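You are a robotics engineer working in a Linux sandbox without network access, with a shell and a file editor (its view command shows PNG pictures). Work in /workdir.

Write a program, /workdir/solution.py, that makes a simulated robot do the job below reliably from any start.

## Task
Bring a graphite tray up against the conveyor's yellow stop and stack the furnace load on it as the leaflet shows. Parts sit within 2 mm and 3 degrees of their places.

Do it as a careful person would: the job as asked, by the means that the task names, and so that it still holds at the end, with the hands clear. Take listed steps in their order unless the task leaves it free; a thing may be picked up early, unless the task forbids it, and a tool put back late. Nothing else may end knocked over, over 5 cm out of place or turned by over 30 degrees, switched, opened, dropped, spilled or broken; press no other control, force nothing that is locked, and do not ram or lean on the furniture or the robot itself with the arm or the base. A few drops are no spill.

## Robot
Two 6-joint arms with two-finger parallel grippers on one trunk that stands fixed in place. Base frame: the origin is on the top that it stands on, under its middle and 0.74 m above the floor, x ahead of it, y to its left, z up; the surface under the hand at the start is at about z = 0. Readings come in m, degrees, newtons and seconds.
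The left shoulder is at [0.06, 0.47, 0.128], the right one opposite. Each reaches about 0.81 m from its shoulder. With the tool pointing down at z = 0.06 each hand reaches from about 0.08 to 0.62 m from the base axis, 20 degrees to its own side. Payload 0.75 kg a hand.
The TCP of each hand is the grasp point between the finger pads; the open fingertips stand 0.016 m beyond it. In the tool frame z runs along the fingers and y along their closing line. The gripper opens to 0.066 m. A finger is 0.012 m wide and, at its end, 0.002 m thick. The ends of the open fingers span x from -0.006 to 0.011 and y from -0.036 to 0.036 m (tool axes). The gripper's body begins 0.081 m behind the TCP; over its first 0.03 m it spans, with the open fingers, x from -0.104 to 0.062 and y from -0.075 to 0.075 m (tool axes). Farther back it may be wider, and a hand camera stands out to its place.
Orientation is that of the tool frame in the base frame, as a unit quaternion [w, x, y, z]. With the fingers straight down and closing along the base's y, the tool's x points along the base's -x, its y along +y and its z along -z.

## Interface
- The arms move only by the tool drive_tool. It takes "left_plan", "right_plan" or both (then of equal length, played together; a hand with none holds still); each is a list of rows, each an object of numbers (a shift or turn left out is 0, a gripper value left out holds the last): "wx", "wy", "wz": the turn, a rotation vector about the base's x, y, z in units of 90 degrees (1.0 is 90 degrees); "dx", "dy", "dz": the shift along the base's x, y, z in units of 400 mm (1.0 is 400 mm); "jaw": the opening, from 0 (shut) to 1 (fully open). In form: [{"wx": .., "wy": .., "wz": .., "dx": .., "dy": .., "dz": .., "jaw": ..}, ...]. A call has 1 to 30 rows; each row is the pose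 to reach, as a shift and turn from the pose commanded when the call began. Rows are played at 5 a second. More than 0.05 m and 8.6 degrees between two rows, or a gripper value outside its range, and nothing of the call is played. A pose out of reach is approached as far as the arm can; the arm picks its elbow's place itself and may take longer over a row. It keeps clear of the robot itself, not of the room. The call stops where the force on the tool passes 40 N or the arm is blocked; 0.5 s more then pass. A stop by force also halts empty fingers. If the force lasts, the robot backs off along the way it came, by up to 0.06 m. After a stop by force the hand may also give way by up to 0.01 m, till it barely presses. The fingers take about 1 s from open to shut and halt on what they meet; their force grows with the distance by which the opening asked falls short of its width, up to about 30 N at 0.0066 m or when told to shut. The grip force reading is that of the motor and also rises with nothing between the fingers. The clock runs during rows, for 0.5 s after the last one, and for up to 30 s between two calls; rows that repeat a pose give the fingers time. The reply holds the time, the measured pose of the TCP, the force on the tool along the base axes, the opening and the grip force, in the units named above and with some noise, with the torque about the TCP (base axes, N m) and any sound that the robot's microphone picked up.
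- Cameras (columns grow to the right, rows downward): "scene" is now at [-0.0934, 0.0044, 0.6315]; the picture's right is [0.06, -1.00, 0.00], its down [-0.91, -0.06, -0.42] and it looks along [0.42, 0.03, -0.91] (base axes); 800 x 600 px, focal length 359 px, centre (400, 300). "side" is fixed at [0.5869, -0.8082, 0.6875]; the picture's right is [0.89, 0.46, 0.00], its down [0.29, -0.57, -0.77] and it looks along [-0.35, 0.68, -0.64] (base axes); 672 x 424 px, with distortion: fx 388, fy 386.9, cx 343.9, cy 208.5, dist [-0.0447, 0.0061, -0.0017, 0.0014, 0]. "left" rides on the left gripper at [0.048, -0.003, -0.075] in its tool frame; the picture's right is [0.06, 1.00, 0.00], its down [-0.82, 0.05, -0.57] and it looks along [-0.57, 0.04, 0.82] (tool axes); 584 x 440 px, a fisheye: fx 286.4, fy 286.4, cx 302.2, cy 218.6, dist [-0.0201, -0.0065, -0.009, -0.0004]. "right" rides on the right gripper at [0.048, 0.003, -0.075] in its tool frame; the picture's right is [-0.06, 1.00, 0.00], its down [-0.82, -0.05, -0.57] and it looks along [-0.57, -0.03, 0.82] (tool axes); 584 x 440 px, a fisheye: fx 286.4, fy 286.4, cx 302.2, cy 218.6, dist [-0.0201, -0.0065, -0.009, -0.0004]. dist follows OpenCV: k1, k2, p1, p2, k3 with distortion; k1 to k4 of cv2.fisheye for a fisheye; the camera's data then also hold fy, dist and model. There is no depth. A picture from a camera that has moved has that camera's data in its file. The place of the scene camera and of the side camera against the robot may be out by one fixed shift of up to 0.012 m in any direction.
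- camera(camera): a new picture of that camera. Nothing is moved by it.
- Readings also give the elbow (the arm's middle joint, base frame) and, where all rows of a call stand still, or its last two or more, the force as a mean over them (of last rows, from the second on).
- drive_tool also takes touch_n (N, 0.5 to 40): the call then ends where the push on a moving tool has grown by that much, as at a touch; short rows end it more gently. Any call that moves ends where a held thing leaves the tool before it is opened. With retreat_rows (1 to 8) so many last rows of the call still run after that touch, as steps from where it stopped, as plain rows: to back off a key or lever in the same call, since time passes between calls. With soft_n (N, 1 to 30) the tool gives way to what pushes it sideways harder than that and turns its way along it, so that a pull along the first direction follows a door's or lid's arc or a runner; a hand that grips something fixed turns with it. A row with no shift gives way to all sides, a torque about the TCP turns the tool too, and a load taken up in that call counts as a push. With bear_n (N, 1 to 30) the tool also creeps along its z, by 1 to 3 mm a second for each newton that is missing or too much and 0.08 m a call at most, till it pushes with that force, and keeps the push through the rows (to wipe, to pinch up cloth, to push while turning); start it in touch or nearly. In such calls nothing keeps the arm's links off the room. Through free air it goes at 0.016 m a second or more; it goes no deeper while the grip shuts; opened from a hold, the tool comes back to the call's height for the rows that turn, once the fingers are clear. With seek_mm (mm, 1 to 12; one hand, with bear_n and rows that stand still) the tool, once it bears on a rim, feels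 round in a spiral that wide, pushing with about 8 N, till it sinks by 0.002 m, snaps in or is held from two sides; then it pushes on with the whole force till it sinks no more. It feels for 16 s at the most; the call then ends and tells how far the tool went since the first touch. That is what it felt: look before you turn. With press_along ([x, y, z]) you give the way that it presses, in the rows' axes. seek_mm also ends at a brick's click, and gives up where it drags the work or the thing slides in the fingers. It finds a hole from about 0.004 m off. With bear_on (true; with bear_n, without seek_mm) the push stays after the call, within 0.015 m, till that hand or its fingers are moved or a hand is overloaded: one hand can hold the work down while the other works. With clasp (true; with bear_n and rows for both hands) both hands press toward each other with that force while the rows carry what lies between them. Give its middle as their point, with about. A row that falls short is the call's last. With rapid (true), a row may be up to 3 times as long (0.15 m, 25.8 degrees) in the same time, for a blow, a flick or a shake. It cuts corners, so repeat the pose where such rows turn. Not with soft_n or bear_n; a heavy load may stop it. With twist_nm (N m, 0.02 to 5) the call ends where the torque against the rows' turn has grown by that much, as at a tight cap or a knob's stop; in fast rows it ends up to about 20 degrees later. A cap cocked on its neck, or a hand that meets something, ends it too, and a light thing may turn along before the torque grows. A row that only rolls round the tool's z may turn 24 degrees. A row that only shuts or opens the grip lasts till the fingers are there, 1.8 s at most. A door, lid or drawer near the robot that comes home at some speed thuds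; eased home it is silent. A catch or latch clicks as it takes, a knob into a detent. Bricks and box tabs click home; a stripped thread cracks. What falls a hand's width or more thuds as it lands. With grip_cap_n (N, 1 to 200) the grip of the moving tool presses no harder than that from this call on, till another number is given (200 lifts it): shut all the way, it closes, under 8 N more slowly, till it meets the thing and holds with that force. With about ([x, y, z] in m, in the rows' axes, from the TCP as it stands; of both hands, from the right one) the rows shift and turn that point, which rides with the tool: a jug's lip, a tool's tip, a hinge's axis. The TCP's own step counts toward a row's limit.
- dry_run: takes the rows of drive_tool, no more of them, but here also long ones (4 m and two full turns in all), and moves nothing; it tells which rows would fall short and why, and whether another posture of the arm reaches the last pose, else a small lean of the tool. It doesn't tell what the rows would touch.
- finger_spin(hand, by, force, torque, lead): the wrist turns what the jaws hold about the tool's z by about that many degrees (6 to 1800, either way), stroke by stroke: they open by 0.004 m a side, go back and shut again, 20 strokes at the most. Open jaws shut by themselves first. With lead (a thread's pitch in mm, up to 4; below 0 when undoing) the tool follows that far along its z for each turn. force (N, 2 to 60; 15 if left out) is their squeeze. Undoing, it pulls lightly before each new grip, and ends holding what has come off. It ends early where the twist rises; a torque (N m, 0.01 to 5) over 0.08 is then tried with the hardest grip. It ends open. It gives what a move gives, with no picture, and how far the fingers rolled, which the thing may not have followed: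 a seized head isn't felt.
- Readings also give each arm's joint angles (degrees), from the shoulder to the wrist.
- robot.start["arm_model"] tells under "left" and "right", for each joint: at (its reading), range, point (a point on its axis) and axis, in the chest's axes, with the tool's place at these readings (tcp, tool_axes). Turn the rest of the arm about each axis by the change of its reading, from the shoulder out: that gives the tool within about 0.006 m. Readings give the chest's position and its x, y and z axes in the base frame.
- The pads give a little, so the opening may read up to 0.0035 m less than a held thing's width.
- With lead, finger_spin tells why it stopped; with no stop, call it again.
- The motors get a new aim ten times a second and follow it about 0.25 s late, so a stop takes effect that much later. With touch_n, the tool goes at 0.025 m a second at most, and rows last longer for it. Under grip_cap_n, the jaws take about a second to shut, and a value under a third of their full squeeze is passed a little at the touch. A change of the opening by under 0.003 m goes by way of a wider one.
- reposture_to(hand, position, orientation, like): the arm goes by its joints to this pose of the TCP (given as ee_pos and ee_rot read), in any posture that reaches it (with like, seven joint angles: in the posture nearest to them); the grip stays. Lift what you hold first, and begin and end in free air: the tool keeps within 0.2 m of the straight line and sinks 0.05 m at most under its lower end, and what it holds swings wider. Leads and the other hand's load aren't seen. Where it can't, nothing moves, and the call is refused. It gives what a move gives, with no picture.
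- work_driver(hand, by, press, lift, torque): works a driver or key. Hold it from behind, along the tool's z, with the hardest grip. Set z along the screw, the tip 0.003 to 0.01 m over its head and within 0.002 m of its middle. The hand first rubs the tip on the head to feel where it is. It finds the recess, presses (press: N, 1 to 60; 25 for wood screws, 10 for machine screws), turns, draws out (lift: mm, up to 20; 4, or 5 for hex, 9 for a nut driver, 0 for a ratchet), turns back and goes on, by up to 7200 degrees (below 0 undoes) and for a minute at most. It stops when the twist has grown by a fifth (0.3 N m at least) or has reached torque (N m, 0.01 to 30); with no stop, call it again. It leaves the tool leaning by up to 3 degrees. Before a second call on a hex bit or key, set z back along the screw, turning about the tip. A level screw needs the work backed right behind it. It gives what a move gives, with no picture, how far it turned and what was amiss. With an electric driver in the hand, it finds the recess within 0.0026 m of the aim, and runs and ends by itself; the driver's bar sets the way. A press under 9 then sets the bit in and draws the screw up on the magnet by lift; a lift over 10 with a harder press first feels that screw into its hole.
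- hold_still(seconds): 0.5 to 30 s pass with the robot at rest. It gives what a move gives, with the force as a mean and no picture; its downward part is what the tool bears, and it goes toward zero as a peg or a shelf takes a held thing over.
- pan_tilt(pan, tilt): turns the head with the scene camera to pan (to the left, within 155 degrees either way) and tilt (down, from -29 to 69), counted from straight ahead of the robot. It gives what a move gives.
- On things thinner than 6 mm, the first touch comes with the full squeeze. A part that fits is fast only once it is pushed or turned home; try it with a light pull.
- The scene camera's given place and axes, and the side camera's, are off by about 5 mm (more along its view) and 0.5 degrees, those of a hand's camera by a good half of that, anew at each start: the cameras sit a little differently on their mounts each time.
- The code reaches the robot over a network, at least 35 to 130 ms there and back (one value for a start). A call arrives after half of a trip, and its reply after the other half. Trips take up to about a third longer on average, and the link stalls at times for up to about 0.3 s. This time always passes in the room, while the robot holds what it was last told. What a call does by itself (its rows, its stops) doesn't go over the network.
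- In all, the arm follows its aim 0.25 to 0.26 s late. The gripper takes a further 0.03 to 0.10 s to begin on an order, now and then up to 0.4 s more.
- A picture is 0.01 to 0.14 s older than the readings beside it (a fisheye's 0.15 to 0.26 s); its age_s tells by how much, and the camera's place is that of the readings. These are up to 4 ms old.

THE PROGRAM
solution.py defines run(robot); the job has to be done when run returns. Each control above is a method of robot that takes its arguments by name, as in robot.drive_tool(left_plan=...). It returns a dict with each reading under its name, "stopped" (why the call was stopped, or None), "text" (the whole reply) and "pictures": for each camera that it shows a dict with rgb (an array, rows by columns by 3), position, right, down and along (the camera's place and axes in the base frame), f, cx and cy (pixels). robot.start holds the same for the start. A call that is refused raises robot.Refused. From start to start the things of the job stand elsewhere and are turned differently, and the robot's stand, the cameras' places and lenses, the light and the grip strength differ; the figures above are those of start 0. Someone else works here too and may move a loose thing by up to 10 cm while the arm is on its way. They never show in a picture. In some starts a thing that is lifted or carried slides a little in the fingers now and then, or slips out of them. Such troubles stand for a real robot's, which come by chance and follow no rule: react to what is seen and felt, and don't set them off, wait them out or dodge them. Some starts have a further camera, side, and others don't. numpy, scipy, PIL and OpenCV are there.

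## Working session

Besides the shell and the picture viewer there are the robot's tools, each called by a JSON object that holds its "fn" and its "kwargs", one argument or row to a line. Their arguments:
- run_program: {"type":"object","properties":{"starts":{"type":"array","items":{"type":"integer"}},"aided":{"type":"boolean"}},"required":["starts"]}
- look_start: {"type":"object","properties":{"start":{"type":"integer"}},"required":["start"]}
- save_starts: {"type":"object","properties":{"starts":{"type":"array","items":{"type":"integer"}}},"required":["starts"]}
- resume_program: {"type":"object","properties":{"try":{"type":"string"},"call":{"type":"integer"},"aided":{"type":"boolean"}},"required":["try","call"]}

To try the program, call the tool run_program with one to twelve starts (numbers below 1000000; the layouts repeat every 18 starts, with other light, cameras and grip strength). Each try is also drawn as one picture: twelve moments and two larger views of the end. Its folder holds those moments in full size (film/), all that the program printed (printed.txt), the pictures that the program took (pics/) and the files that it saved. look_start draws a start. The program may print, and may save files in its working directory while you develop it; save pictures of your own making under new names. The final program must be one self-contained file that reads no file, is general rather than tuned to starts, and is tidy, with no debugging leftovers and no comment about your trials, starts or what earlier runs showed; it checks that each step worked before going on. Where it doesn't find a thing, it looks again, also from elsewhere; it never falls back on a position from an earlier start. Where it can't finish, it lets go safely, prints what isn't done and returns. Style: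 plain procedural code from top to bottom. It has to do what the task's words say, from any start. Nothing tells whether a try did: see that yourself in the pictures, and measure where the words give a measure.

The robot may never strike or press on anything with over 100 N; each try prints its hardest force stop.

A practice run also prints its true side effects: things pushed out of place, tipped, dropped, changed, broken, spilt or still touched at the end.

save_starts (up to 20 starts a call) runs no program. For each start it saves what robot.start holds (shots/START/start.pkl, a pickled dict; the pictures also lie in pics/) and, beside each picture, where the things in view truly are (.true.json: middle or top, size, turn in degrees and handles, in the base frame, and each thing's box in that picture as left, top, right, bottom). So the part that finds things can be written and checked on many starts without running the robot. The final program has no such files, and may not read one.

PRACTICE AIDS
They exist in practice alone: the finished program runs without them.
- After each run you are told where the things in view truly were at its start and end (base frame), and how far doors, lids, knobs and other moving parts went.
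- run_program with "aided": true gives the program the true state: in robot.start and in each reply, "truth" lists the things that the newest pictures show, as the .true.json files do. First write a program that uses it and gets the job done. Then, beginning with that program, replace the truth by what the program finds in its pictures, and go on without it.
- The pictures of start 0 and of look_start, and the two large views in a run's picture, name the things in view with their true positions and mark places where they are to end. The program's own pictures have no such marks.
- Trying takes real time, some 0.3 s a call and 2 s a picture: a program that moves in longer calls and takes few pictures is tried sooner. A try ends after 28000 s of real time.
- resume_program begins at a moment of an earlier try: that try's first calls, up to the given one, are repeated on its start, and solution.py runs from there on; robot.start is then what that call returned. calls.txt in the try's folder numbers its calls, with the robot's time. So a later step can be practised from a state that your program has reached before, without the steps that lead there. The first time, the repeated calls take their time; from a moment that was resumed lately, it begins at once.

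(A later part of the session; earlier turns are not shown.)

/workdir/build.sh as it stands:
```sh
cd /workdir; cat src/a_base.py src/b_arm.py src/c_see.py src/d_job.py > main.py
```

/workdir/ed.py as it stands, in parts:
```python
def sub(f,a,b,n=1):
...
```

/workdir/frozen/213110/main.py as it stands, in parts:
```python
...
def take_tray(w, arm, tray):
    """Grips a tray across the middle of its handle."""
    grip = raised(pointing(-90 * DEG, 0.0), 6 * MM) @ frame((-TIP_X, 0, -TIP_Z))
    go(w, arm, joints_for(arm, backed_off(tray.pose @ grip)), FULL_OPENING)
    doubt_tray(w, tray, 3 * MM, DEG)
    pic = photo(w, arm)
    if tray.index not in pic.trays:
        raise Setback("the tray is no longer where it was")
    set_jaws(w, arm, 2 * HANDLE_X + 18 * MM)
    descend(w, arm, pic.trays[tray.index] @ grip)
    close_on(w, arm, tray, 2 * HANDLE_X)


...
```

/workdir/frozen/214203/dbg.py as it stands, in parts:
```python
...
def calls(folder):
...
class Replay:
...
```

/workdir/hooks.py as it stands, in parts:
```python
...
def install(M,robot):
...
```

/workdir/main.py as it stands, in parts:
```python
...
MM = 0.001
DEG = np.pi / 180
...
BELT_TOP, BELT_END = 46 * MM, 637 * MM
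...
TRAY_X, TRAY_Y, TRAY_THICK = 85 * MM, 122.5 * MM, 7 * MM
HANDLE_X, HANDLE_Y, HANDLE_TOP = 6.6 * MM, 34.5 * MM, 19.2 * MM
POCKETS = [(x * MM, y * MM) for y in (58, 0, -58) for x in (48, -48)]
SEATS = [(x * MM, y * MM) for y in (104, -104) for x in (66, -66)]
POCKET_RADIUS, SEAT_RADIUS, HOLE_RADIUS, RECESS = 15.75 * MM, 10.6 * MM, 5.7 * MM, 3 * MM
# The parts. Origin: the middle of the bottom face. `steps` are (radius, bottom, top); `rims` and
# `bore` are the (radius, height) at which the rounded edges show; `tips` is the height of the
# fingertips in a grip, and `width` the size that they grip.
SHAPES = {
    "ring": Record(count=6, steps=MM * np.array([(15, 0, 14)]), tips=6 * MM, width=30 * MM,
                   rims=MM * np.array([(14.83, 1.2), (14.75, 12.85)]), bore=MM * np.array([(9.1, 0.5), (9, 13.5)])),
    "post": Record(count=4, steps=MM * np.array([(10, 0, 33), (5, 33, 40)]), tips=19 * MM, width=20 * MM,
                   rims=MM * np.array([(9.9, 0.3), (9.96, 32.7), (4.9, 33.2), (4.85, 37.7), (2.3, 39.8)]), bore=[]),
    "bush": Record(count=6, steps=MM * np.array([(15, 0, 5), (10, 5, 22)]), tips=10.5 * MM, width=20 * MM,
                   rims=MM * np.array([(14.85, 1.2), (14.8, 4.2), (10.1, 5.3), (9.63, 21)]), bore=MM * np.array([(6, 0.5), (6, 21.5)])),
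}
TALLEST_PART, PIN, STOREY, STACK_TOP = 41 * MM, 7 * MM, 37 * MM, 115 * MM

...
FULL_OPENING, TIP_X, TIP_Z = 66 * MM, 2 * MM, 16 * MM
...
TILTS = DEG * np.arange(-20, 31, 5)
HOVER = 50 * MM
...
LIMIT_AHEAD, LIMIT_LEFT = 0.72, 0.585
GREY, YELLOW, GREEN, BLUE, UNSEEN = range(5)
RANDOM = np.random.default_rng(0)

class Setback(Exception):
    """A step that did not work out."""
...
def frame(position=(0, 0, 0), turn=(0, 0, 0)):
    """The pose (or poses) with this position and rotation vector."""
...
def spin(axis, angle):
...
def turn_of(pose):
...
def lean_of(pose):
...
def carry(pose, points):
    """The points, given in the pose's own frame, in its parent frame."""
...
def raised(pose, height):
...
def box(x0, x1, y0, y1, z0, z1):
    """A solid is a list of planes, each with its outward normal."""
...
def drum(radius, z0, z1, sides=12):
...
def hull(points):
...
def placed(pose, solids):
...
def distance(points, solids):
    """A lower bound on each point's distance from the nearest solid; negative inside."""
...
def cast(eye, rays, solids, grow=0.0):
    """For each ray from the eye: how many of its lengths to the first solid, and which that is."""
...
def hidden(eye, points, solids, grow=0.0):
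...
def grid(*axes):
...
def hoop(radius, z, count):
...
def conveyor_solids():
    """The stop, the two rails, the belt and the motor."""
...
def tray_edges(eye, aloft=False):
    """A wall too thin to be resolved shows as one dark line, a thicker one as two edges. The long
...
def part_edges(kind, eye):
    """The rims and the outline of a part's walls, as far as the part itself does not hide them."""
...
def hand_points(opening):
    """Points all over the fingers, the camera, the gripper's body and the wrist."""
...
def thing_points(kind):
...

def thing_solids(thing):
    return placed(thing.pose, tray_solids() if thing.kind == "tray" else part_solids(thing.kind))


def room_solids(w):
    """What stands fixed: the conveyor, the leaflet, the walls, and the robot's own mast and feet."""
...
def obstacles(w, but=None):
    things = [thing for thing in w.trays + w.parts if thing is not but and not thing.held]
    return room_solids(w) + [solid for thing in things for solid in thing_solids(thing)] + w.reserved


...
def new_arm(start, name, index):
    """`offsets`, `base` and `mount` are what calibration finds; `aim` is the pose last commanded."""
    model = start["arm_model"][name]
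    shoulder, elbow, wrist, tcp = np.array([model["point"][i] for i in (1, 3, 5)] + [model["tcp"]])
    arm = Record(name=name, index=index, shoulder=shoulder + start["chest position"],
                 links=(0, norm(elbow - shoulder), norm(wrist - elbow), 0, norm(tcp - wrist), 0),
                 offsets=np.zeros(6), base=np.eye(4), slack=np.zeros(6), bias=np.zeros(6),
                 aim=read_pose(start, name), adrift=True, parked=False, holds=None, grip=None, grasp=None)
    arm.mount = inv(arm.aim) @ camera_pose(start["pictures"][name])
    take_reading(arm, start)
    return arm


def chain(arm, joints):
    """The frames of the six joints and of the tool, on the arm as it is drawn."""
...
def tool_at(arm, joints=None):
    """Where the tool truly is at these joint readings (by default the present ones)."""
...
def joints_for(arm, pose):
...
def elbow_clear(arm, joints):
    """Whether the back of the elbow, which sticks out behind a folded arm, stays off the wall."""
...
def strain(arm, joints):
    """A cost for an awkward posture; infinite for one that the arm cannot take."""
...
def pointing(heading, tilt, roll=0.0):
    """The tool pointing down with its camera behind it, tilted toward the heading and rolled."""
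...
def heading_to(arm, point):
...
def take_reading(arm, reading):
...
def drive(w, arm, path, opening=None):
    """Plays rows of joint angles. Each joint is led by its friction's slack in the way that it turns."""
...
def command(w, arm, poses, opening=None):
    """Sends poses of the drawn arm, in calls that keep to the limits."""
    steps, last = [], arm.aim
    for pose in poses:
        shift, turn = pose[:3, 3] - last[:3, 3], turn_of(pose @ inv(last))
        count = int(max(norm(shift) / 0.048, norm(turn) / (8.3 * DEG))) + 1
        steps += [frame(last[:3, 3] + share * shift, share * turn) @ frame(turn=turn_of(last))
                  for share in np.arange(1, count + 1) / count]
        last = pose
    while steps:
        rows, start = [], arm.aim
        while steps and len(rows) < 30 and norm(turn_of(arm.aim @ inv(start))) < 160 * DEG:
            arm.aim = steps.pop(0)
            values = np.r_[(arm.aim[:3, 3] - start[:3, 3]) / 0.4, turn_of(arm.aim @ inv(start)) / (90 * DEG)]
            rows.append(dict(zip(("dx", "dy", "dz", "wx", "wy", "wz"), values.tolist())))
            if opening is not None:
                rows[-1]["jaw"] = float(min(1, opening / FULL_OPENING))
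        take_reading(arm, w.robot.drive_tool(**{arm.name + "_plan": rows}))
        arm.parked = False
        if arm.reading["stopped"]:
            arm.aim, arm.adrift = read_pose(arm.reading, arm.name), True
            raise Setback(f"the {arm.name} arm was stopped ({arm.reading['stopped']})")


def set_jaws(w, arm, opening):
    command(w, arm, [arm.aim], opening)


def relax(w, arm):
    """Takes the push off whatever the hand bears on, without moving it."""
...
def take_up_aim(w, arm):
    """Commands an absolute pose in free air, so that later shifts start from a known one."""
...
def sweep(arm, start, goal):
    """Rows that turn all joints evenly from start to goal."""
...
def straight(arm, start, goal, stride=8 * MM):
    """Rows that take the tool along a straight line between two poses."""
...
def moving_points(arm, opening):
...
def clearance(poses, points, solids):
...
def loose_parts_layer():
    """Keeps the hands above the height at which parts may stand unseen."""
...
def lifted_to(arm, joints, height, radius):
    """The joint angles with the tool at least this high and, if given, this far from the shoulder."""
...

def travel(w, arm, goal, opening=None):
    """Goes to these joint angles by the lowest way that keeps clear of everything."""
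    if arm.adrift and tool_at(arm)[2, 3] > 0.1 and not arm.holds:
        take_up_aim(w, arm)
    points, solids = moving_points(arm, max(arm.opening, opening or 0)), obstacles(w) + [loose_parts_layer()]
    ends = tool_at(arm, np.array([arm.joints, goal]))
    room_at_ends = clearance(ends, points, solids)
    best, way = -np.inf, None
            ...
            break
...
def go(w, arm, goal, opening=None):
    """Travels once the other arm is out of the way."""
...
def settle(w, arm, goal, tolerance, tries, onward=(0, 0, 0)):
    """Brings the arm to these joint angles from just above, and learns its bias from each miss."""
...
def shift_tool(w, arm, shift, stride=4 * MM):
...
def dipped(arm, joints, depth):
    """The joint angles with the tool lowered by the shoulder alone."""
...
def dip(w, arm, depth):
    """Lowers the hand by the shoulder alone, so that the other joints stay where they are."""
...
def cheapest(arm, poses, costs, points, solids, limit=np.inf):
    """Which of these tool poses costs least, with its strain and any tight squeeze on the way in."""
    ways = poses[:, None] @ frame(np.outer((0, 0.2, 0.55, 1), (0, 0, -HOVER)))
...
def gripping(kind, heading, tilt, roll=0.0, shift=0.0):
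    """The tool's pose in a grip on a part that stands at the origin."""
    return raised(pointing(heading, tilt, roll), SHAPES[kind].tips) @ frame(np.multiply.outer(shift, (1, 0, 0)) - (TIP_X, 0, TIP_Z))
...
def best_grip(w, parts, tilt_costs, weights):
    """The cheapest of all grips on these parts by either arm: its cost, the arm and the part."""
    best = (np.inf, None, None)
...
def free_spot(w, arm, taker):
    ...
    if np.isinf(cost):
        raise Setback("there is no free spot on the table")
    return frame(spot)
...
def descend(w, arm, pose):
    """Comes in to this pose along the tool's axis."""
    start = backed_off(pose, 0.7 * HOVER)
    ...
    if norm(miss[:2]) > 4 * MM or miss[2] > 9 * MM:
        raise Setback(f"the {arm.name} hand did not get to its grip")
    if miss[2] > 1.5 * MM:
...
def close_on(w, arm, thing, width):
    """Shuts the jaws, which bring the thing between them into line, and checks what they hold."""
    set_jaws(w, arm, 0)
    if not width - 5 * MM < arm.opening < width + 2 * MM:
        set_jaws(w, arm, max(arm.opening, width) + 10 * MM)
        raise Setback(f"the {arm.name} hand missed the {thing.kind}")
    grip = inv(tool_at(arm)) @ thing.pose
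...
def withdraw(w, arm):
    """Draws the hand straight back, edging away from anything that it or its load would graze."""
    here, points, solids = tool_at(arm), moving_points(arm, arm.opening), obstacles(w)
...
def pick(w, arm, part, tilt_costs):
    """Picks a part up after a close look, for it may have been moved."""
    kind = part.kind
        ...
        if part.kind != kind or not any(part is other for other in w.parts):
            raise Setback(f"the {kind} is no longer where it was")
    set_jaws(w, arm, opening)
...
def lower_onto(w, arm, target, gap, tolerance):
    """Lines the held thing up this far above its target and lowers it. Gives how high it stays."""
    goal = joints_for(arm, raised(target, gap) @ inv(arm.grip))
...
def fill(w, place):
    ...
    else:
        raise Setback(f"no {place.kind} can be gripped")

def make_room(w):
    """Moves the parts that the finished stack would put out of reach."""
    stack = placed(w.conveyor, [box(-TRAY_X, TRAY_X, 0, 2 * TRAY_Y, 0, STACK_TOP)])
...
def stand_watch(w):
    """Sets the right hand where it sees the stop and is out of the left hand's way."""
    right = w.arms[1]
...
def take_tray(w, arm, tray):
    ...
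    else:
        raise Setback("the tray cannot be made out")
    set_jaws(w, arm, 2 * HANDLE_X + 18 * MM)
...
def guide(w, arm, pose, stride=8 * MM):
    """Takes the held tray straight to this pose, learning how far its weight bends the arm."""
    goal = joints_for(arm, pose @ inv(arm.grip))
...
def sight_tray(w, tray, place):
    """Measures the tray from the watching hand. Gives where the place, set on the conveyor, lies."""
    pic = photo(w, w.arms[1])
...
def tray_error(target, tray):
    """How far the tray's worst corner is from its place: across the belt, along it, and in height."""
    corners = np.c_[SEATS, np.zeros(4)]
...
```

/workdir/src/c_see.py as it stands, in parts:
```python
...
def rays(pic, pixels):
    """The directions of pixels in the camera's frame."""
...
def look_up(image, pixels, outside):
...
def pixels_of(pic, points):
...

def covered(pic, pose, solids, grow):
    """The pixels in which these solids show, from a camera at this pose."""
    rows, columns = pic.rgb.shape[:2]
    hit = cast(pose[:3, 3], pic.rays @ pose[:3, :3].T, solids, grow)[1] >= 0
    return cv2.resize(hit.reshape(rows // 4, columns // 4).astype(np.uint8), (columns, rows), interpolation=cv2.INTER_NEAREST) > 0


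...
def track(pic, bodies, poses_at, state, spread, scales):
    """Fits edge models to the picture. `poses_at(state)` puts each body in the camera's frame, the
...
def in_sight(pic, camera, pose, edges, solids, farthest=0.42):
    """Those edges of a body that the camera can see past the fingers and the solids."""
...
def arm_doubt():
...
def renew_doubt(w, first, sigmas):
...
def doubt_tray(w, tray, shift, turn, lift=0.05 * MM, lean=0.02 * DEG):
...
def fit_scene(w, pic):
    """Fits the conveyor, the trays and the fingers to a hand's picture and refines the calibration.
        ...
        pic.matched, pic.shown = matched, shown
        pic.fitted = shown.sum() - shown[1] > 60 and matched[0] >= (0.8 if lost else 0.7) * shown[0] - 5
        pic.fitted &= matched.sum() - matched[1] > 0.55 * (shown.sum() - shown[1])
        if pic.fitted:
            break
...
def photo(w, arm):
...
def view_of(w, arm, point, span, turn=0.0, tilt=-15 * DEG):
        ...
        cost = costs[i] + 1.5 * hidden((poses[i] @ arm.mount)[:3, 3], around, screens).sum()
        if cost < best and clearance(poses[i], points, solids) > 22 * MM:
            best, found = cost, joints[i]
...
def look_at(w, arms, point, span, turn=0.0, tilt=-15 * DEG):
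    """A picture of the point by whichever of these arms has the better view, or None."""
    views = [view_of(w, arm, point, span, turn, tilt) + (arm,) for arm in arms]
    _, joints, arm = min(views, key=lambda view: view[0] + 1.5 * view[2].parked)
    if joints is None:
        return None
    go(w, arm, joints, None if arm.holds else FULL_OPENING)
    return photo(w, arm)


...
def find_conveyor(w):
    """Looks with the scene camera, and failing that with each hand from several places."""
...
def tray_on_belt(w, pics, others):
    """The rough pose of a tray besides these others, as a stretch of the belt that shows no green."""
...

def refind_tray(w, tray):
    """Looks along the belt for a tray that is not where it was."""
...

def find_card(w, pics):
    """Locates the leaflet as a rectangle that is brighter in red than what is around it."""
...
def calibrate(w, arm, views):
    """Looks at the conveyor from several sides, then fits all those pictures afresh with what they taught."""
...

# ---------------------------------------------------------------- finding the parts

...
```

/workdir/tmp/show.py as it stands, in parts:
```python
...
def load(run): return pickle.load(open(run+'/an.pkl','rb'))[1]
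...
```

```bash
cd /workdir; for s in 1 5; do grep "\] travel" runs/010_start$s/log.txt | tail -2| cut -c1-150; done; cat > tmp/ncw.py <<'E'
import sys; sys.path.insert(0,'/workdir/tmp')
from ov import *
import importlib,io,contextlib,pickle
r=dbg.Replay(sys.argv[1]); hooks.install(M,r); ot=M.travel
def tv(w,arm,goal,o=None):
    try: return ot(w,arm,goal,o)
    except M.Setback:
        w.robot=None; pickle.dump((w,arm,goal),open(sys.argv[2],'wb')); raise
M.travel=tv
with contextlib.redirect_stdout(io.StringIO()):
    try: importlib.import_module('exp3').job(M,r)
    except (dbg.End,M.Setback) as e: print('END',e,file=sys.stderr)
E
python tmp/ncw.py runs/010_start4 tmp/w4.pkl; python - <<'E'
import sys; sys.path.insert(0,'/workdir/tmp')
from ov import *
import pickle
w,arm,goal=pickle.load(open('tmp/w4.pkl','rb'))
print(np.degrees(arm.joints),np.degrees(goal),M.tool_at(arm,goal)[:3,3])
for q in np.linspace(arm.joints,goal,10):
    print(np.degrees(q).round(),M.elbow_clear(arm,q),M.carry(M.chain(arm,q)[1],M.grid([0.294],(-0.045,0.045),[0.089]))[:,1],M.clearance(M.tool_at(arm,q),M.hand_points(.066),M.obstacles(w)))
E
```

```text
[549 1186s] travel right [ 340.2 -470.   220. ] q [ -3. -94.  96.   4.  89.  -7.] miss [-0.   -0.6   0.3   0.01 -0.02 -0.37]
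[550 1190s] travel left [400.56 146.54 188.55] q [-46. -51.  47.   5.  98.  28.] miss [-0.15 -0.21  0.76  0.01 -0.62  0.06]
[468 1004s] travel right [ 340. -470.  220.] q [ -2. -93.  95.   3.  88.  -3.] miss [-0.28 -0.26 -0.3   0.3   0.18 -0.11]
[469 1007s] travel left [532.17 385.57 185.16] q [-11. -54.  52.   2.  90.  -0.] miss [-0.12 -0.77  0.13 -0.05 -0.23 -0.11]
[-105.25  -80.7    89.97   -0.65   98.73  -13.94] [ -6.69 -80.02  96.71  10.25  62.5  -26.09] [0.44 0.45 0.16]
[-105.  -81.   90.   -1.   99.  -14.] True [0.52 0.5 ] 0.020320803
[-94. -81.  91.   1.  95. -15.] True [0.51 0.51] 0.006702576
[-83. -81.  91.   2.  91. -17.] True [0.5  0.51] 0.07442404
[-72. -80.  92.   3.  87. -18.] True [0.49 0.52] 0.10191524
[-61. -80.  93.   4.  83. -19.] True [0.48 0.53] 0.086570464
[-50. -80.  94.   5.  79. -21.] True [0.47 0.53] 0.08023106
[-40. -80.  94.   7.  75. -22.] True [0.46 0.53] 0.076638766
[-29. -80.  95.   8.  71. -23.] True [0.45 0.53] 0.079927474
[-18. -80.  96.   9.  67. -25.] True [0.44 0.52] 0.07041231
[ -7. -80.  97.  10.  62. -26.] True [0.43 0.52] 0.034956515END the left arm has no clear way
```

```bash
cd /workdir; for s in 1 2 5; do grep -B2 "CLOSED tray" runs/010_start$s/log.txt | cut -c1-230; done; grep -h LOWERED runs/010_start[125]/log.txt | awk '{print $4}' | sort | uniq -c; grep -h "LOWERED\|SEATED" runs/010_start2/log.txt | cut -c1-150 | sed 's/ F .*//' | tail -42
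```

```text
[66 157s] descend miss [ 0.7   0.92 -0.21] [0.22 0.3  0.11]
[67 157s] photo left True [0.98 0.79 0.82] [ 97  76 137] {1: (([  0.63, 224.37,  53.2 ]), ([ 0.17, -0.06, -0.07]))} 
[68 159s] CLOSED tray 13.7 28.8 grip [ 0.49  0.   21.56] [ 0. -0. -1.]
--
[387 842s] descend miss [0.1  1.06 0.92] [ 0.36  0.04 -0.01]
[388 842s] photo left True [0.96 0.84 0.8 ] [ 60  76 139] {0: (([  0.41, 490.69,  53.04]), ([ 0.02, -0.16, -0.46]))} 
[389 843s] CLOSED tray 13.7 28.7 grip [ 0.62  0.   22.03] [ 0.01 -0.   -1.  ]
[46 117s] descend miss [0.29 1.5  0.95] [ 0.34 -0.04  0.68]
[47 117s] photo left True [0.93 0.73 0.72] [ 91  76 128] {0: (([ -0.1 , 207.36,  53.08]), ([ 0.09, -0.09,  1.1 ]))} 
[48 119s] CLOSED tray 13.9 32.9 grip [ 0.12  0.   21.76] [ 0.01 -0.   -1.  ]
--
[369 826s] descend miss [-0.4   0.66  0.01] [0.13 0.49 0.54]
[370 826s] photo left True [0.94 0.83 0.69] [ 56  76 128] {1: (([  1.44, 490.79,  53.32]), ([ 0.03, -0.23, -0.34]))} 
[371 827s] CLOSED tray 13.8 33.0 grip [ 1.23  0.   21.89] [-0. -0. -1.]
[53 135s] descend miss [ 0.71  1.01 -0.18] [0.17 0.03 0.15]
[54 135s] photo left True [0.97 0.79 0.77] [ 48  76 118] {0: (([ -0.24, 207.53,  52.98]), ([ 0.06, -0.17,  0.96]))} 
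[55 136s] CLOSED tray 13.4 30.5 grip [ 0.51  0.   20.39] [ 0.01 -0.   -1.  ]
--
[299 646s] descend miss [-0.85  1.35 -1.17] [0.41 0.21 0.16]
[300 646s] photo left True [0.88 0.82 0.73] [ 49  76 119] {1: (([  1.01, 490.71,  52.96]), ([-0.04, -0.27, -0.53]))} 
[301 648s] CLOSED tray 13.9 29.8 grip [-0.04  0.   21.31] [ 0.01 -0.   -1.  ]
     32 bush
     22 post
     26 ring
     13 tray
[183 413s] LOWERED ring [-0.27 -0.26  0.5 ] lean [0.03 0.06]
[187 418s] SEATED? ring [ 48. -58.] sight 1.00 match 0.91 [-0.53 -0.09  1.05] [-0.88  1.09] ([0.349, -0.027, 0.057], 0, 180.0)
[205 456s] LOWERED ring [-0.61 -0.85  0.66] lean [0.12 0.44]
[209 461s] SEATED? ring [-48. -58.] sight 0.70 match 0.86 [-0.74 -1.07  0.42] [0.71 0.89] ([0.253, -0.029, 0.057], 0, -53.0)
[222 493s] LOWERED post [-0.15  0.47 -0.17] lean [0.14 0.12]
[242 545s] LOWERED post [0.43 0.67 1.26] lean [ 0.35 -0.  ]
[248 558s] LOWERED post [1.04 0.54 0.97] lean [ 0.23 -0.12]
[252 562s] SEATED? post [ 66. 104.] sight 1.00 match 0.74 [0.38 0.53 1.45] [-0.36  0.26] None
[270 609s] LOWERED post [0.19 0.15 1.26] lean [0.58 0.19]
[274 617s] LOWERED post [-0.35  0.34  1.44] lean [0.21 0.01]
[283 638s] LOWERED post [0.42 0.07 1.31] lean [ 0.36 -0.  ]
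[289 652s] LOWERED post [ 0.56 -0.04  1.35] lean [0.31 0.07]
[297 670s] LOWERED post [-0.45  0.04  1.26] lean [0.3  0.39]
[302 678s] SEATED? post [-66. 104.] sight 1.00 match 0.87 [-0.02  0.54  0.82] [-0.49 -0.61] ([0.235, 0.135, 0.07], 0, 43.0)
[321 724s] LOWERED post [ 0.51 -0.45  3.18] lean [-0.07  0.02]
[326 735s] LOWERED post [-0.4  -0.36  3.33] lean [-0.06  0.1 ]
[334 753s] LOWERED post [-1.2   0.84  0.  ] lean [0.16 0.39]
[338 758s] SEATED? post [  66. -104.] sight 1.00 match 0.88 [-0.8   0.97  0.75] [-0.41 -0.53] None
[356 799s] LOWERED post [-0.53  0.18  1.09] lean [0.28 0.25]
[360 804s] SEATED? post [ -66. -104.] sight 1.00 match 0.91 [-0.42 -0.01  1.42] [-0.01  0.06] ([0.235, -0.073, 0.07], 0, -83.0)
[382 858s] LOWERED tray [0.37 0.22 5.9 ] lean [0.12 0.46]
[404 904s] LOWERED bush [0.04 0.46 0.59] lean [ 0.7  -0.03]
[408 909s] SEATED? bush [48. 58.] sight 1.00 match 0.81 [-0.5   0.94  0.49] [-1.17  1.32] ([0.348, 0.09, 0.099], 0, 132.0)
[427 958s] LOWERED bush [0.16 0.44 1.19] lean [ 0.58 -0.14]
[431 963s] SEATED? bush [-48.  58.] sight 1.00 match 0.83 [-0.3  -0.18  1.82] [-0.16 -0.67] ([0.253, 0.089, 0.099], 0, 3.0)
[447 1002s] LOWERED bush [ 0.57 -0.45  1.41] lean [0.06 0.13]
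[451 1009s] LOWERED bush [0.31 0.08 1.89] lean [0.24 0.1 ]
[457 1022s] LOWERED bush [0.83 0.47 1.73] lean [0.21 0.31]
[465 1041s] LOWERED bush [0.4  0.39 1.61] lean [0.06 0.01]
[469 1048s] LOWERED bush [0.3  0.23 1.48] lean [0.17 0.09]
[474 1055s] SEATED? bush [48.  0.] sight 1.00 match 0.85 [0.41 1.   1.04] [-1.36 -1.03] ([0.35, 0.032, 0.099], 0, 67.0)
[491 1096s] LOWERED bush [ 0.03 -0.31  1.58] lean [-0.08  0.24]
[498 1112s] LOWERED bush [0.36 0.09 0.85] lean [0.24 0.45]
[502 1117s] SEATED? bush [-48.   0.] sight 1.00 match 0.79 [0.8  1.15 0.29] [-0.65 -0.79] ([0.254, 0.031, 0.099], 0, -146.0)
[516 1151s] LOWERED bush [-0.02 -0.11  1.59] lean [0.42 0.4 ]
[524 1170s] LOWERED bush [0.63 0.58 4.19] lean [-0.01 -0.34]
[530 1182s] LOWERED bush [-0.3   0.13  1.39] lean [0.12 0.31]
[539 1204s] LOWERED bush [-0.3  -0.38  1.64] lean [0.   0.44]
[546 1220s] LOWERED bush [ 0.31 -0.1   1.81] lean [0.22 0.51]
[551 1227s] SEATED? bush [ 48. -58.] sight 0.86 match 0.89 [3.   0.04 1.36] [-6.65  0.8 ] ([0.351, -0.027, 0.1], 6, -48.0)
[567 1266s] LOWERED bush [0.02 0.26 0.77] lean [ 0.24 -0.12]
[571 1271s] SEATED? bush [-48. -58.] sight 1.00 match 0.81 [0.08 0.07 1.13] [ 0.09 -0.92] ([0.254, -0.027, 0.099], 0, -97.0)
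```

```bash
cd /workdir; sed -n '/^\[511 /,/^\[551 /p' runs/010_start2/log.txt | cut -c1-210; python - <<'E'
import sys; sys.path.insert(0,'/workdir')
import dbg,numpy as np
for n,(name,kw,r) in enumerate(dbg.calls('runs/010_start2')):
    if 538<=n<=551:
        t=[(t['centre'],t['tilt']) for t in r.get('truth',[]) if 'bush' in t['name'] and abs(t['centre'][0]-.35)<.02 and abs(t['centre'][1]+.027)<.02] if name=='camera' else ''
        print(n,name,r.get('right_ee_pos'),r.get('right_grip_width'),r.get('right_ft_force'),t)
E
```

```text
[511 1137s] photo right False [0. 0.] [0 0] {} 
[511 1137s] inhand bush sight 0.46 match 0.69 [ 1.77 -0.12 24.26] [-2.81  0.84] grip [ 1.24 -0.14 25.34] grasp [ 1.78  0.   26.36]
[512 1143s] travel right [350.42 -25.8  148.31] q [ 56. -43.  40.   2.  91.  -1.] miss [ 0.36  0.55 -0.24  0.24  0.01  0.06]
[513 1143s] photo right True [0.74 0.   0.89] [ 68   0 147] {1: (([  1.5 , 124.91,  90.97]), ([-0.26,  0.31,  0.29]))} 
[513 1143s] inhand bush sight 0.46 match 0.83 [ 2.34 -0.07 23.53] [-3.48  0.72] grip [ 2.34 -0.07 23.53] grasp [ 2.34 -0.07 23.53]
[515 1149s] settle 2 miss [-0.11 -0.22  0.62] bias [-0.05 -0.88 -0.71 -0.09  0.21 -0.15]
[516 1151s] LOWERED bush [-0.02 -0.11  1.59] lean [0.42 0.4 ] F [-4.5, -6.4, 5.2]
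[518 1153s] photo right False [0.61 0.   0.91] [ 69   0 136] {} 
[518 1153s] inhand bush sight 0.46 match 0.81 [ 2.33 -0.04 23.47] [-3.3   0.71] grip [ 2.31 -0.05 23.5 ] grasp [ 2.34 -0.07 23.53]
[523 1168s] settle 5 miss [-0.33  0.24  1.59] bias [-0.08 -0.97 -0.66 -0.04  0.05 -0.11]
[524 1170s] LOWERED bush [0.63 0.58 4.19] lean [-0.01 -0.34] F [0.0, -0.1, 12.0]
[526 1172s] photo right True [0.67 0.   0.9 ] [ 66   0 137] {1: (([  1.93, 124.89,  91.11]), ([-0.23,  0.21,  0.16]))} 
[526 1172s] inhand bush sight 0.46 match 0.82 [ 1.96  0.12 23.4 ] [-2.03  0.47] grip [ 1.92  0.12 23.48] grasp [ 2.34 -0.07 23.53]
[529 1181s] settle 3 miss [-0.36 -0.21 -1.01] bias [-0.05 -0.92 -0.78 -0.07  0.05 -0.08]
[530 1182s] LOWERED bush [-0.3   0.13  1.39] lean [0.12 0.31] F [-0.8, -2.2, 5.4]
[532 1185s] photo right True [0.76 0.   0.9 ] [ 69   0 144] {1: (([  1.94, 125.62,  90.93]), ([-0.21,  0.2 ,  0.26]))} 
[532 1185s] inhand bush sight 0.46 match 0.80 [ 1.99 -0.1  23.2 ] [-1.85  0.98] grip [ 1.9  -0.1  23.38] grasp [ 2.34 -0.07 23.53]
[538 1202s] settle 6 miss [-0.62 -0.06 -0.74] bias [-0.06 -0.98 -0.83 -0.05  0.18  0.  ]
[539 1204s] LOWERED bush [-0.3  -0.38  1.64] lean [0.   0.44] F [-2.8, -3.4, 5.6]
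[541 1206s] photo right True [0.76 0.   0.91] [ 69   0 148] {1: (([  2.11, 125.59,  90.75]), ([-0.15,  0.24,  0.22]))} 
[541 1206s] inhand bush sight 0.46 match 0.79 [ 2.01 -0.02 23.25] [-2.    0.74] grip [ 1.93 -0.03 23.4 ] grasp [ 2.34 -0.07 23.53]
[545 1218s] settle 4 miss [ 0.16 -0.21 -0.34] bias [-0.06 -0.96 -0.82 -0.04  0.11 -0.08]
[546 1220s] LOWERED bush [ 0.31 -0.1   1.81] lean [0.22 0.51] F [-4.3, -7.7, 4.4]
[551 1227s] photo right True [0.83 0.76 0.9 ] [133  77 184] {1: (([  1.77, 125.15,  91.16]), ([0.31, 0.31, 0.27]))} 
538 drive_tool [0.3525, -0.0294, 0.1226] 0.0186 [2.1, 2.1, 1.4] 
539 drive_tool [0.3527, -0.0297, 0.117] 0.0186 [-2.8, -3.4, 5.6] 
540 drive_tool [0.3542, -0.0298, 0.139] 0.0186 [-5.9, -7.9, -2.3] 
541 camera None None None [([0.351, -0.027, 0.121], 1)]
542 drive_tool [0.3531, -0.03, 0.1243] 0.0186 [-1.4, -2.4, 0.3] 
543 drive_tool [0.3536, -0.0288, 0.1226] 0.0186 [-2.9, -4.7, -0.7] 
544 drive_tool [0.3528, -0.0299, 0.1222] 0.0186 [1.8, 2.1, 1.9] 
545 drive_tool [0.3534, -0.0297, 0.1227] 0.0186 [-0.9, -2.0, -0.5] 
546 drive_tool [0.3535, -0.0295, 0.1169] 0.0186 [-4.3, -7.7, 4.4] 
547 drive_tool [0.3553, -0.0303, 0.1355] 0.0186 [-5.1, -6.8, -2.9] 
548 drive_tool [0.3553, -0.0301, 0.1367] 0.0186 [1.4, 3.7, 0.5] 
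549 drive_tool [0.3554, -0.0301, 0.1367] 0.0339 [0.9, 2.2, 0.6] 
550 drive_tool [0.3559, -0.0322, 0.1891] 0.0339 [-6.0, -8.9, -3.5] 
551 camera None None None [([0.351, -0.027, 0.1], 6)]
```

```bash
cd /workdir; cp -r src tmp/src_010; cat > tmp/e1.py <<'E'
from ed import sub
A,B,C='a_base.py','b_arm.py','c_see.py'
# ---- base
sub(A,'''# `bore` are the (radius, height) at which the rounded edges show; `tips` is the height of the
# fingertips in a grip, and `width` the size that they grip.''','''# `bore` are the (radius, height) at which the rounded edges show; `tips` is the height of the
# fingertips in a grip, and `width` the size that they grip. A part rights itself from a lean of
# `rights`; a fallen one rests at one of the leans `falls` and is gripped at the height `waist`.''')
sub(A,'''tips=6 * MM, width=30 * MM,
''','''tips=6 * MM, width=30 * MM,
                   rights=41 * DEG, falls=[90 * DEG], waist=7 * MM,
''')
sub(A,'''tips=19 * MM, width=20 * MM,
''','''tips=19 * MM, width=20 * MM,
                   rights=21 * DEG, falls=[90 * DEG], waist=20 * MM,
''')
sub(A,'''tips=10.5 * MM, width=20 * MM,
''','''tips=10.5 * MM, width=20 * MM,
                   rights=41 * DEG, falls=[106 * DEG, 180 * DEG], waist=15 * MM,
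''')
sub(A,'''TALLEST_PART, PIN''','''PART_COUNT = sum(shape.count for shape in SHAPES.values())
TALLEST_PART, PIN''')
sub(A,'''def thing_solids(thing):''','''def half_way(kind):
    return np.array([0, 0, SHAPES[kind].steps[-1, 2] / 2])


def centre_of(part):
    return carry(part.pose, half_way(part.kind))


def fallen(part):
    return lean_of(part.pose) > 25 * DEG


def resting(kind, heading, lean):
    """A part's pose with its middle above the origin and its lowest point level with it."""
    pose = spin(2, heading) @ spin(1, lean) @ frame(-half_way(kind))
    return raised(pose, -carry(pose, thing_points(kind))[:, 2].min())


def thing_solids(thing):''')
# ---- arm
sub(B,'''            raise Setback(f"the {arm.name} arm was stopped ({arm.reading['stopped']})")
''','''            raise Setback(f"the {arm.name} arm was stopped ({arm.reading['stopped']})")
        if has_slipped(arm):
            raise Setback(f"the {arm.holds.kind} has slipped out of the {arm.name} hand")


def has_slipped(arm):
    return arm.holds is not None and arm.opening < 8 * MM
''')
s=open('src/'+B).read()
i,j=s.index('def travel('),s.index('def go(')
s=s[:i]+'''def find_way(w, arm, start, goal, opening):
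    """The lowest way between two sets of joint angles that keeps clear of everything, or else the
    best there is; and by how much it falls short of the room wanted."""
    points, solids = moving_points(arm, opening), obstacles(w) + [loose_parts_layer()]
    ends = tool_at(arm, np.array([start, goal]))
    room_at_ends = clearance(ends, points, solids)
    least, way = np.inf, None
    for radius, height in product((None, 0.42, 0.32, 0.26), (0, 0.085, 0.11, 0.135, 0.16, 0.2, 0.25)):
        stations = [start, lifted_to(arm, start, height, radius), lifted_to(arm, goal, height, radius), goal]
        path = np.vstack([sweep(arm, a, b)[1:] for a, b in zip(stations, stations[1:]) if np.abs(a - b).max() > 1e-4] + [goal])
        poses = tool_at(arm, np.vstack([path, (path[1:] + path[:-1]) / 2]))
        from_ends = norm(poses[:, None, :3, 3] - ends[:, :3, 3], axis=2)
        wanted = np.minimum(15 * MM, (room_at_ends - 2 * MM + 0.15 * from_ends).min(1))
        lack = (wanted - clearance(poses, points, solids)).max() + (not elbow_clear(arm, path).all())
        if lack < least:
            least, way = lack, path
        if lack <= 0:
            break
    return way, least


def parking(arm):
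    return joints_for(arm, frame((arm.shoulder[0] + 0.28, arm.shoulder[1], 0.22)) @ pointing(0.0, 0.0))


def route(w, arm, goal, opening):
    """Like find_way, but by way of the arm's last or its parking place where that is clearer."""
    best = find_way(w, arm, arm.joints, goal, opening)
    for via in (arm.came_from, parking(arm)):
        if best[1] > 2 * MM:
            (first, a), (second, b) = find_way(w, arm, arm.joints, via, opening), find_way(w, arm, via, goal, opening)
            best = min(best, (np.vstack([first, second]), max(a, b) + MM), key=lambda way: way[1])
    return best


def travel(w, arm, goal, opening=None):
    if arm.adrift and tool_at(arm)[2, 3] > 0.1 and not arm.holds:
        take_up_aim(w, arm)
    way, lack = route(w, arm, goal, max(arm.opening, opening or 0))
    if lack > 10 * MM:
        raise Setback(f"the {arm.name} arm has no clear way")
    arm.came_from = arm.joints
    drive(w, arm, np.vstack([arm.joints, way]), opening)


def park(w, arm):
    """Draws the arm back over its own side of the table."""
    travel(w, arm, parking(arm), None if arm.holds else FULL_OPENING)
    arm.parked = True


'''+s[j:]
open('src/'+B,'w').write(s)
sub(B,'''    take_reading(arm, start)
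    return arm''','''    take_reading(arm, start)
    arm.came_from = arm.joints
    return arm''')
# ---- see
sub(C,'''        pic.fitted = shown.sum() - shown[1] > 60 and matched[0] >= (0.8 if lost else 0.7) * shown[0] - 5
        pic.fitted &= matched.sum() - matched[1] > 0.55 * (shown.sum() - shown[1])
''','''        share = (matched.sum() - matched[1]) / (shown.sum() - shown[1] + 1e-9)
        needed = 0.8 if lost else 0.5 if share > 0.75 else 0.7
        pic.fitted = shown.sum() - shown[1] > 60 and share > 0.55 and matched[0] >= needed * shown[0] - 5
''')
sub(C,'''        if cost < best and clearance(poses[i], points, solids) > 22 * MM:''','''        if cost < best and clearance(poses[i], points, solids) > 22 * MM and clearance(poses[i], points, w.fixtures) > 35 * MM:''')
sub(C,'''    _, joints, arm = min(views, key=lambda view: view[0] + 1.5 * view[2].parked)
    if joints is None:
        return None
    go(w, arm, joints, None if arm.holds else FULL_OPENING)
    return photo(w, arm)
''','''    for _, joints, arm in sorted(views, key=lambda view: view[0] + 1.5 * view[2].parked):
        if joints is not None and route(w, arm, joints, FULL_OPENING)[1] < 4 * MM:
            go(w, arm, joints, FULL_OPENING)
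            return photo(w, arm)
    return None
''')
s=open('src/'+C).read()
i,j=s.index('def refind_tray('),s.index('def find_card(')
s=s[:i]+s[j:]
s=s[:s.index('# ---------------------------------------------------------------- finding the parts')]
s+='''# ---------------------------------------------------------------- finding the things

def fit_thing(w, pic, kind, pose, sigmas, but=None):
    """Fits a part or a tray from a first guess, within these errors of its shift and of its turn.
    Gives its pose, the share of its edges that are in sight, and how well those match."""
    spread, state = np.diag(np.square(sigmas)), np.zeros(6)
    solids = [solid for solid in obstacles(w, but) if distance([pose[:3, 3]], [solid])[0] < 0.12]
    back, span = inv(pic.pose), norm(pose[:3, 3] - pic.pose[:3, 3])
    wide = np.clip(max(sigmas[:2]) / span * pic.lens["f"], 1.3, 5)

    def poses_at(state):
        return [back @ frame(state[:3]) @ pose @ frame(turn=state[3:])]

    for scales in ([wide, (wide + 1.3) / 2, 1.3], [1.3, 0.9]):
        here = pic.pose @ poses_at(state)[0]
        eye = carry(inv(here), pic.pose[:3, 3])
        edges = tray_edges(eye, True) if kind == "tray" else part_edges(kind, eye)
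        body = in_sight(pic, pic.pose, here, edges, solids)
        state, _, matched, shown = track(pic, [body], poses_at, state, spread, scales)
    return Record(kind=kind, pose=pic.pose @ poses_at(state)[0], sight=len(body) / len(edges), span=span,
                  match=matched[0] / (shown[0] + 1e-9), evidence=matched[0] - 0.5 * shown[0])


def part_sigmas(shift, lift, lean):
    return [shift, shift, lift, lean, lean, 1e-5]


def refind_tray(w, tray):
    """Looks for a tray that has been moved along the belt, or has fallen onto what lay below it."""
    along, others = carry(inv(w.conveyor), tray.pose[:3, 3])[1], [other for other in w.trays if other is not tray]
    last, flat, tray.pose = tray.pose, BELT_TOP + TRAY_THICK, raised(tray.pose, -1)
    pics = [look_at(w, w.arms[:1], carry(w.conveyor, (0, along + shift, flat)), 0.26, RANDOM.uniform(25, 55) * DEG) for shift in (-0.1, 0.06, 0)]
    pics = list(filter(None, pics))
    guesses = [pose for pose in [tray_on_belt(w, pics, others)] if pose is not None]
    guesses += [w.conveyor @ frame((0, along + shift, flat + (front + rear) / 2), ((rear - front) / (2 * TRAY_Y), 0, 0))
                for front, rear, shift in product(*[MM * np.array([0, 40, 20])] * 2, MM * np.array([0, 12, -12, 24, -24, 36, 48, 60]))]
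    best = Record(match=0, evidence=0, pose=last)
    for guess in guesses if pics else []:
        for _ in range(2):
            fit = fit_thing(w, pics[-1], "tray", guess, [4 * MM, 6 * MM, 5 * MM, 3 * DEG, 2 * DEG, 2 * DEG], tray)
            best, guess = max(best, fit, key=lambda f: f.evidence), fit.pose
        if best.match > 0.75:
            break
    tray.pose = best.pose
    if best.match < 0.55:
        raise Setback("a tray was not found")
    doubt_tray(w, tray, 2 * MM, DEG, 2 * MM, DEG)
    for pic in pics[::-1]:
        fit_scene(w, pic)


def grounds(w):
    """What a loose part can rest on: the table, the belt and the trays, each with its height."""
    trays = [Record(solid=thing_solids(tray)[0], height=tray.pose[2, 3], colour=GREY) for tray in w.trays if not tray.held]
    return [Record(solid=box(-1, 1, -1, 1, -1, 0), height=0, colour=BLUE),
            Record(solid=placed(w.conveyor, conveyor_solids())[3], height=BELT_TOP, colour=GREEN)] + trays


def stands_out(pic, area, colour):
    """For each pixel of an area of this colour: +1 where it is paler than round about, else -1."""
    red, green, blue = np.moveaxis(cv2.GaussianBlur(pic.soft, (0, 0), 0.8), -1, 0)
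    total = red + green + blue + 30
    depth, margin, least = {BLUE: ((blue - red) / total, 0.05, 0.04), GREEN: ((green - red) / total, 0.06, 0.04),
                            GREY: (-np.log(total), 0.25, -9)}[colour]
    small, weight = depth[2::4, 2::4], (area & (depth > least))[2::4, 2::4].astype(np.float32)
    around = least
    for _ in range(3):
        plain = weight * (small > around - margin / 2)
        around = (cv2.GaussianBlur(plain * small, (0, 0), 12) + 1e-4 * small.max()) / (cv2.GaussianBlur(plain, (0, 0), 12) + 1e-4)
    return np.where(area, np.where(depth < cv2.resize(around, depth.shape[::-1]) - margin, 1, -1), 0).astype(np.float32)


def at_height(pic, pixels, height):
    directions = rays(pic, pixels) @ pic.pose[:3, :3].T
    return pic.pose[:3, 3] + directions * ((height - pic.pose[2, 3]) / np.minimum(directions[..., 2], -0.05))[..., None]


def match_outline(pic, evidence, kind, pose):
    """Slides a part's outline over the evidence; gives the best score and its pose."""
    centre = carry(pose, half_way(kind))
    per_mm = pic.lens["f"] * MM / norm(centre - pic.pose[:3, 3])
    half, reach = int(30 * per_mm), int(20 * per_mm)
    corner = np.round(pixels_of(pic, centre)).astype(int) - half
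    outline = np.zeros((2 * half + 1, 2 * half + 1), np.uint8)
    for radius, bottom, top in SHAPES[kind].steps:
        corners = pixels_of(pic, carry(pose, np.vstack([hoop(radius, z, 24) for z in (bottom, top)]))) - corner
        cv2.fillConvexPoly(outline, cv2.convexHull(np.round(corners * 8).astype(np.int32)), 1, shift=3)
    halo = cv2.dilate(outline, cv2.getStructuringElement(cv2.MORPH_ELLIPSE, (2 * int(5 * per_mm) + 1,) * 2)) - outline
    template = (outline / outline.sum() - halo / halo.sum()).astype(np.float32) / 2
    size = 2 * (half + reach) + 1
    window = cv2.warpAffine(evidence, np.c_[np.eye(2), reach - corner], (size, size))
    _, score, _, at = cv2.minMaxLoc(cv2.matchTemplate(window, template, cv2.TM_CCORR))
    moved = at_height(pic, pixels_of(pic, centre) + at - reach, centre[2])
    return score, frame(moved - centre) @ pose


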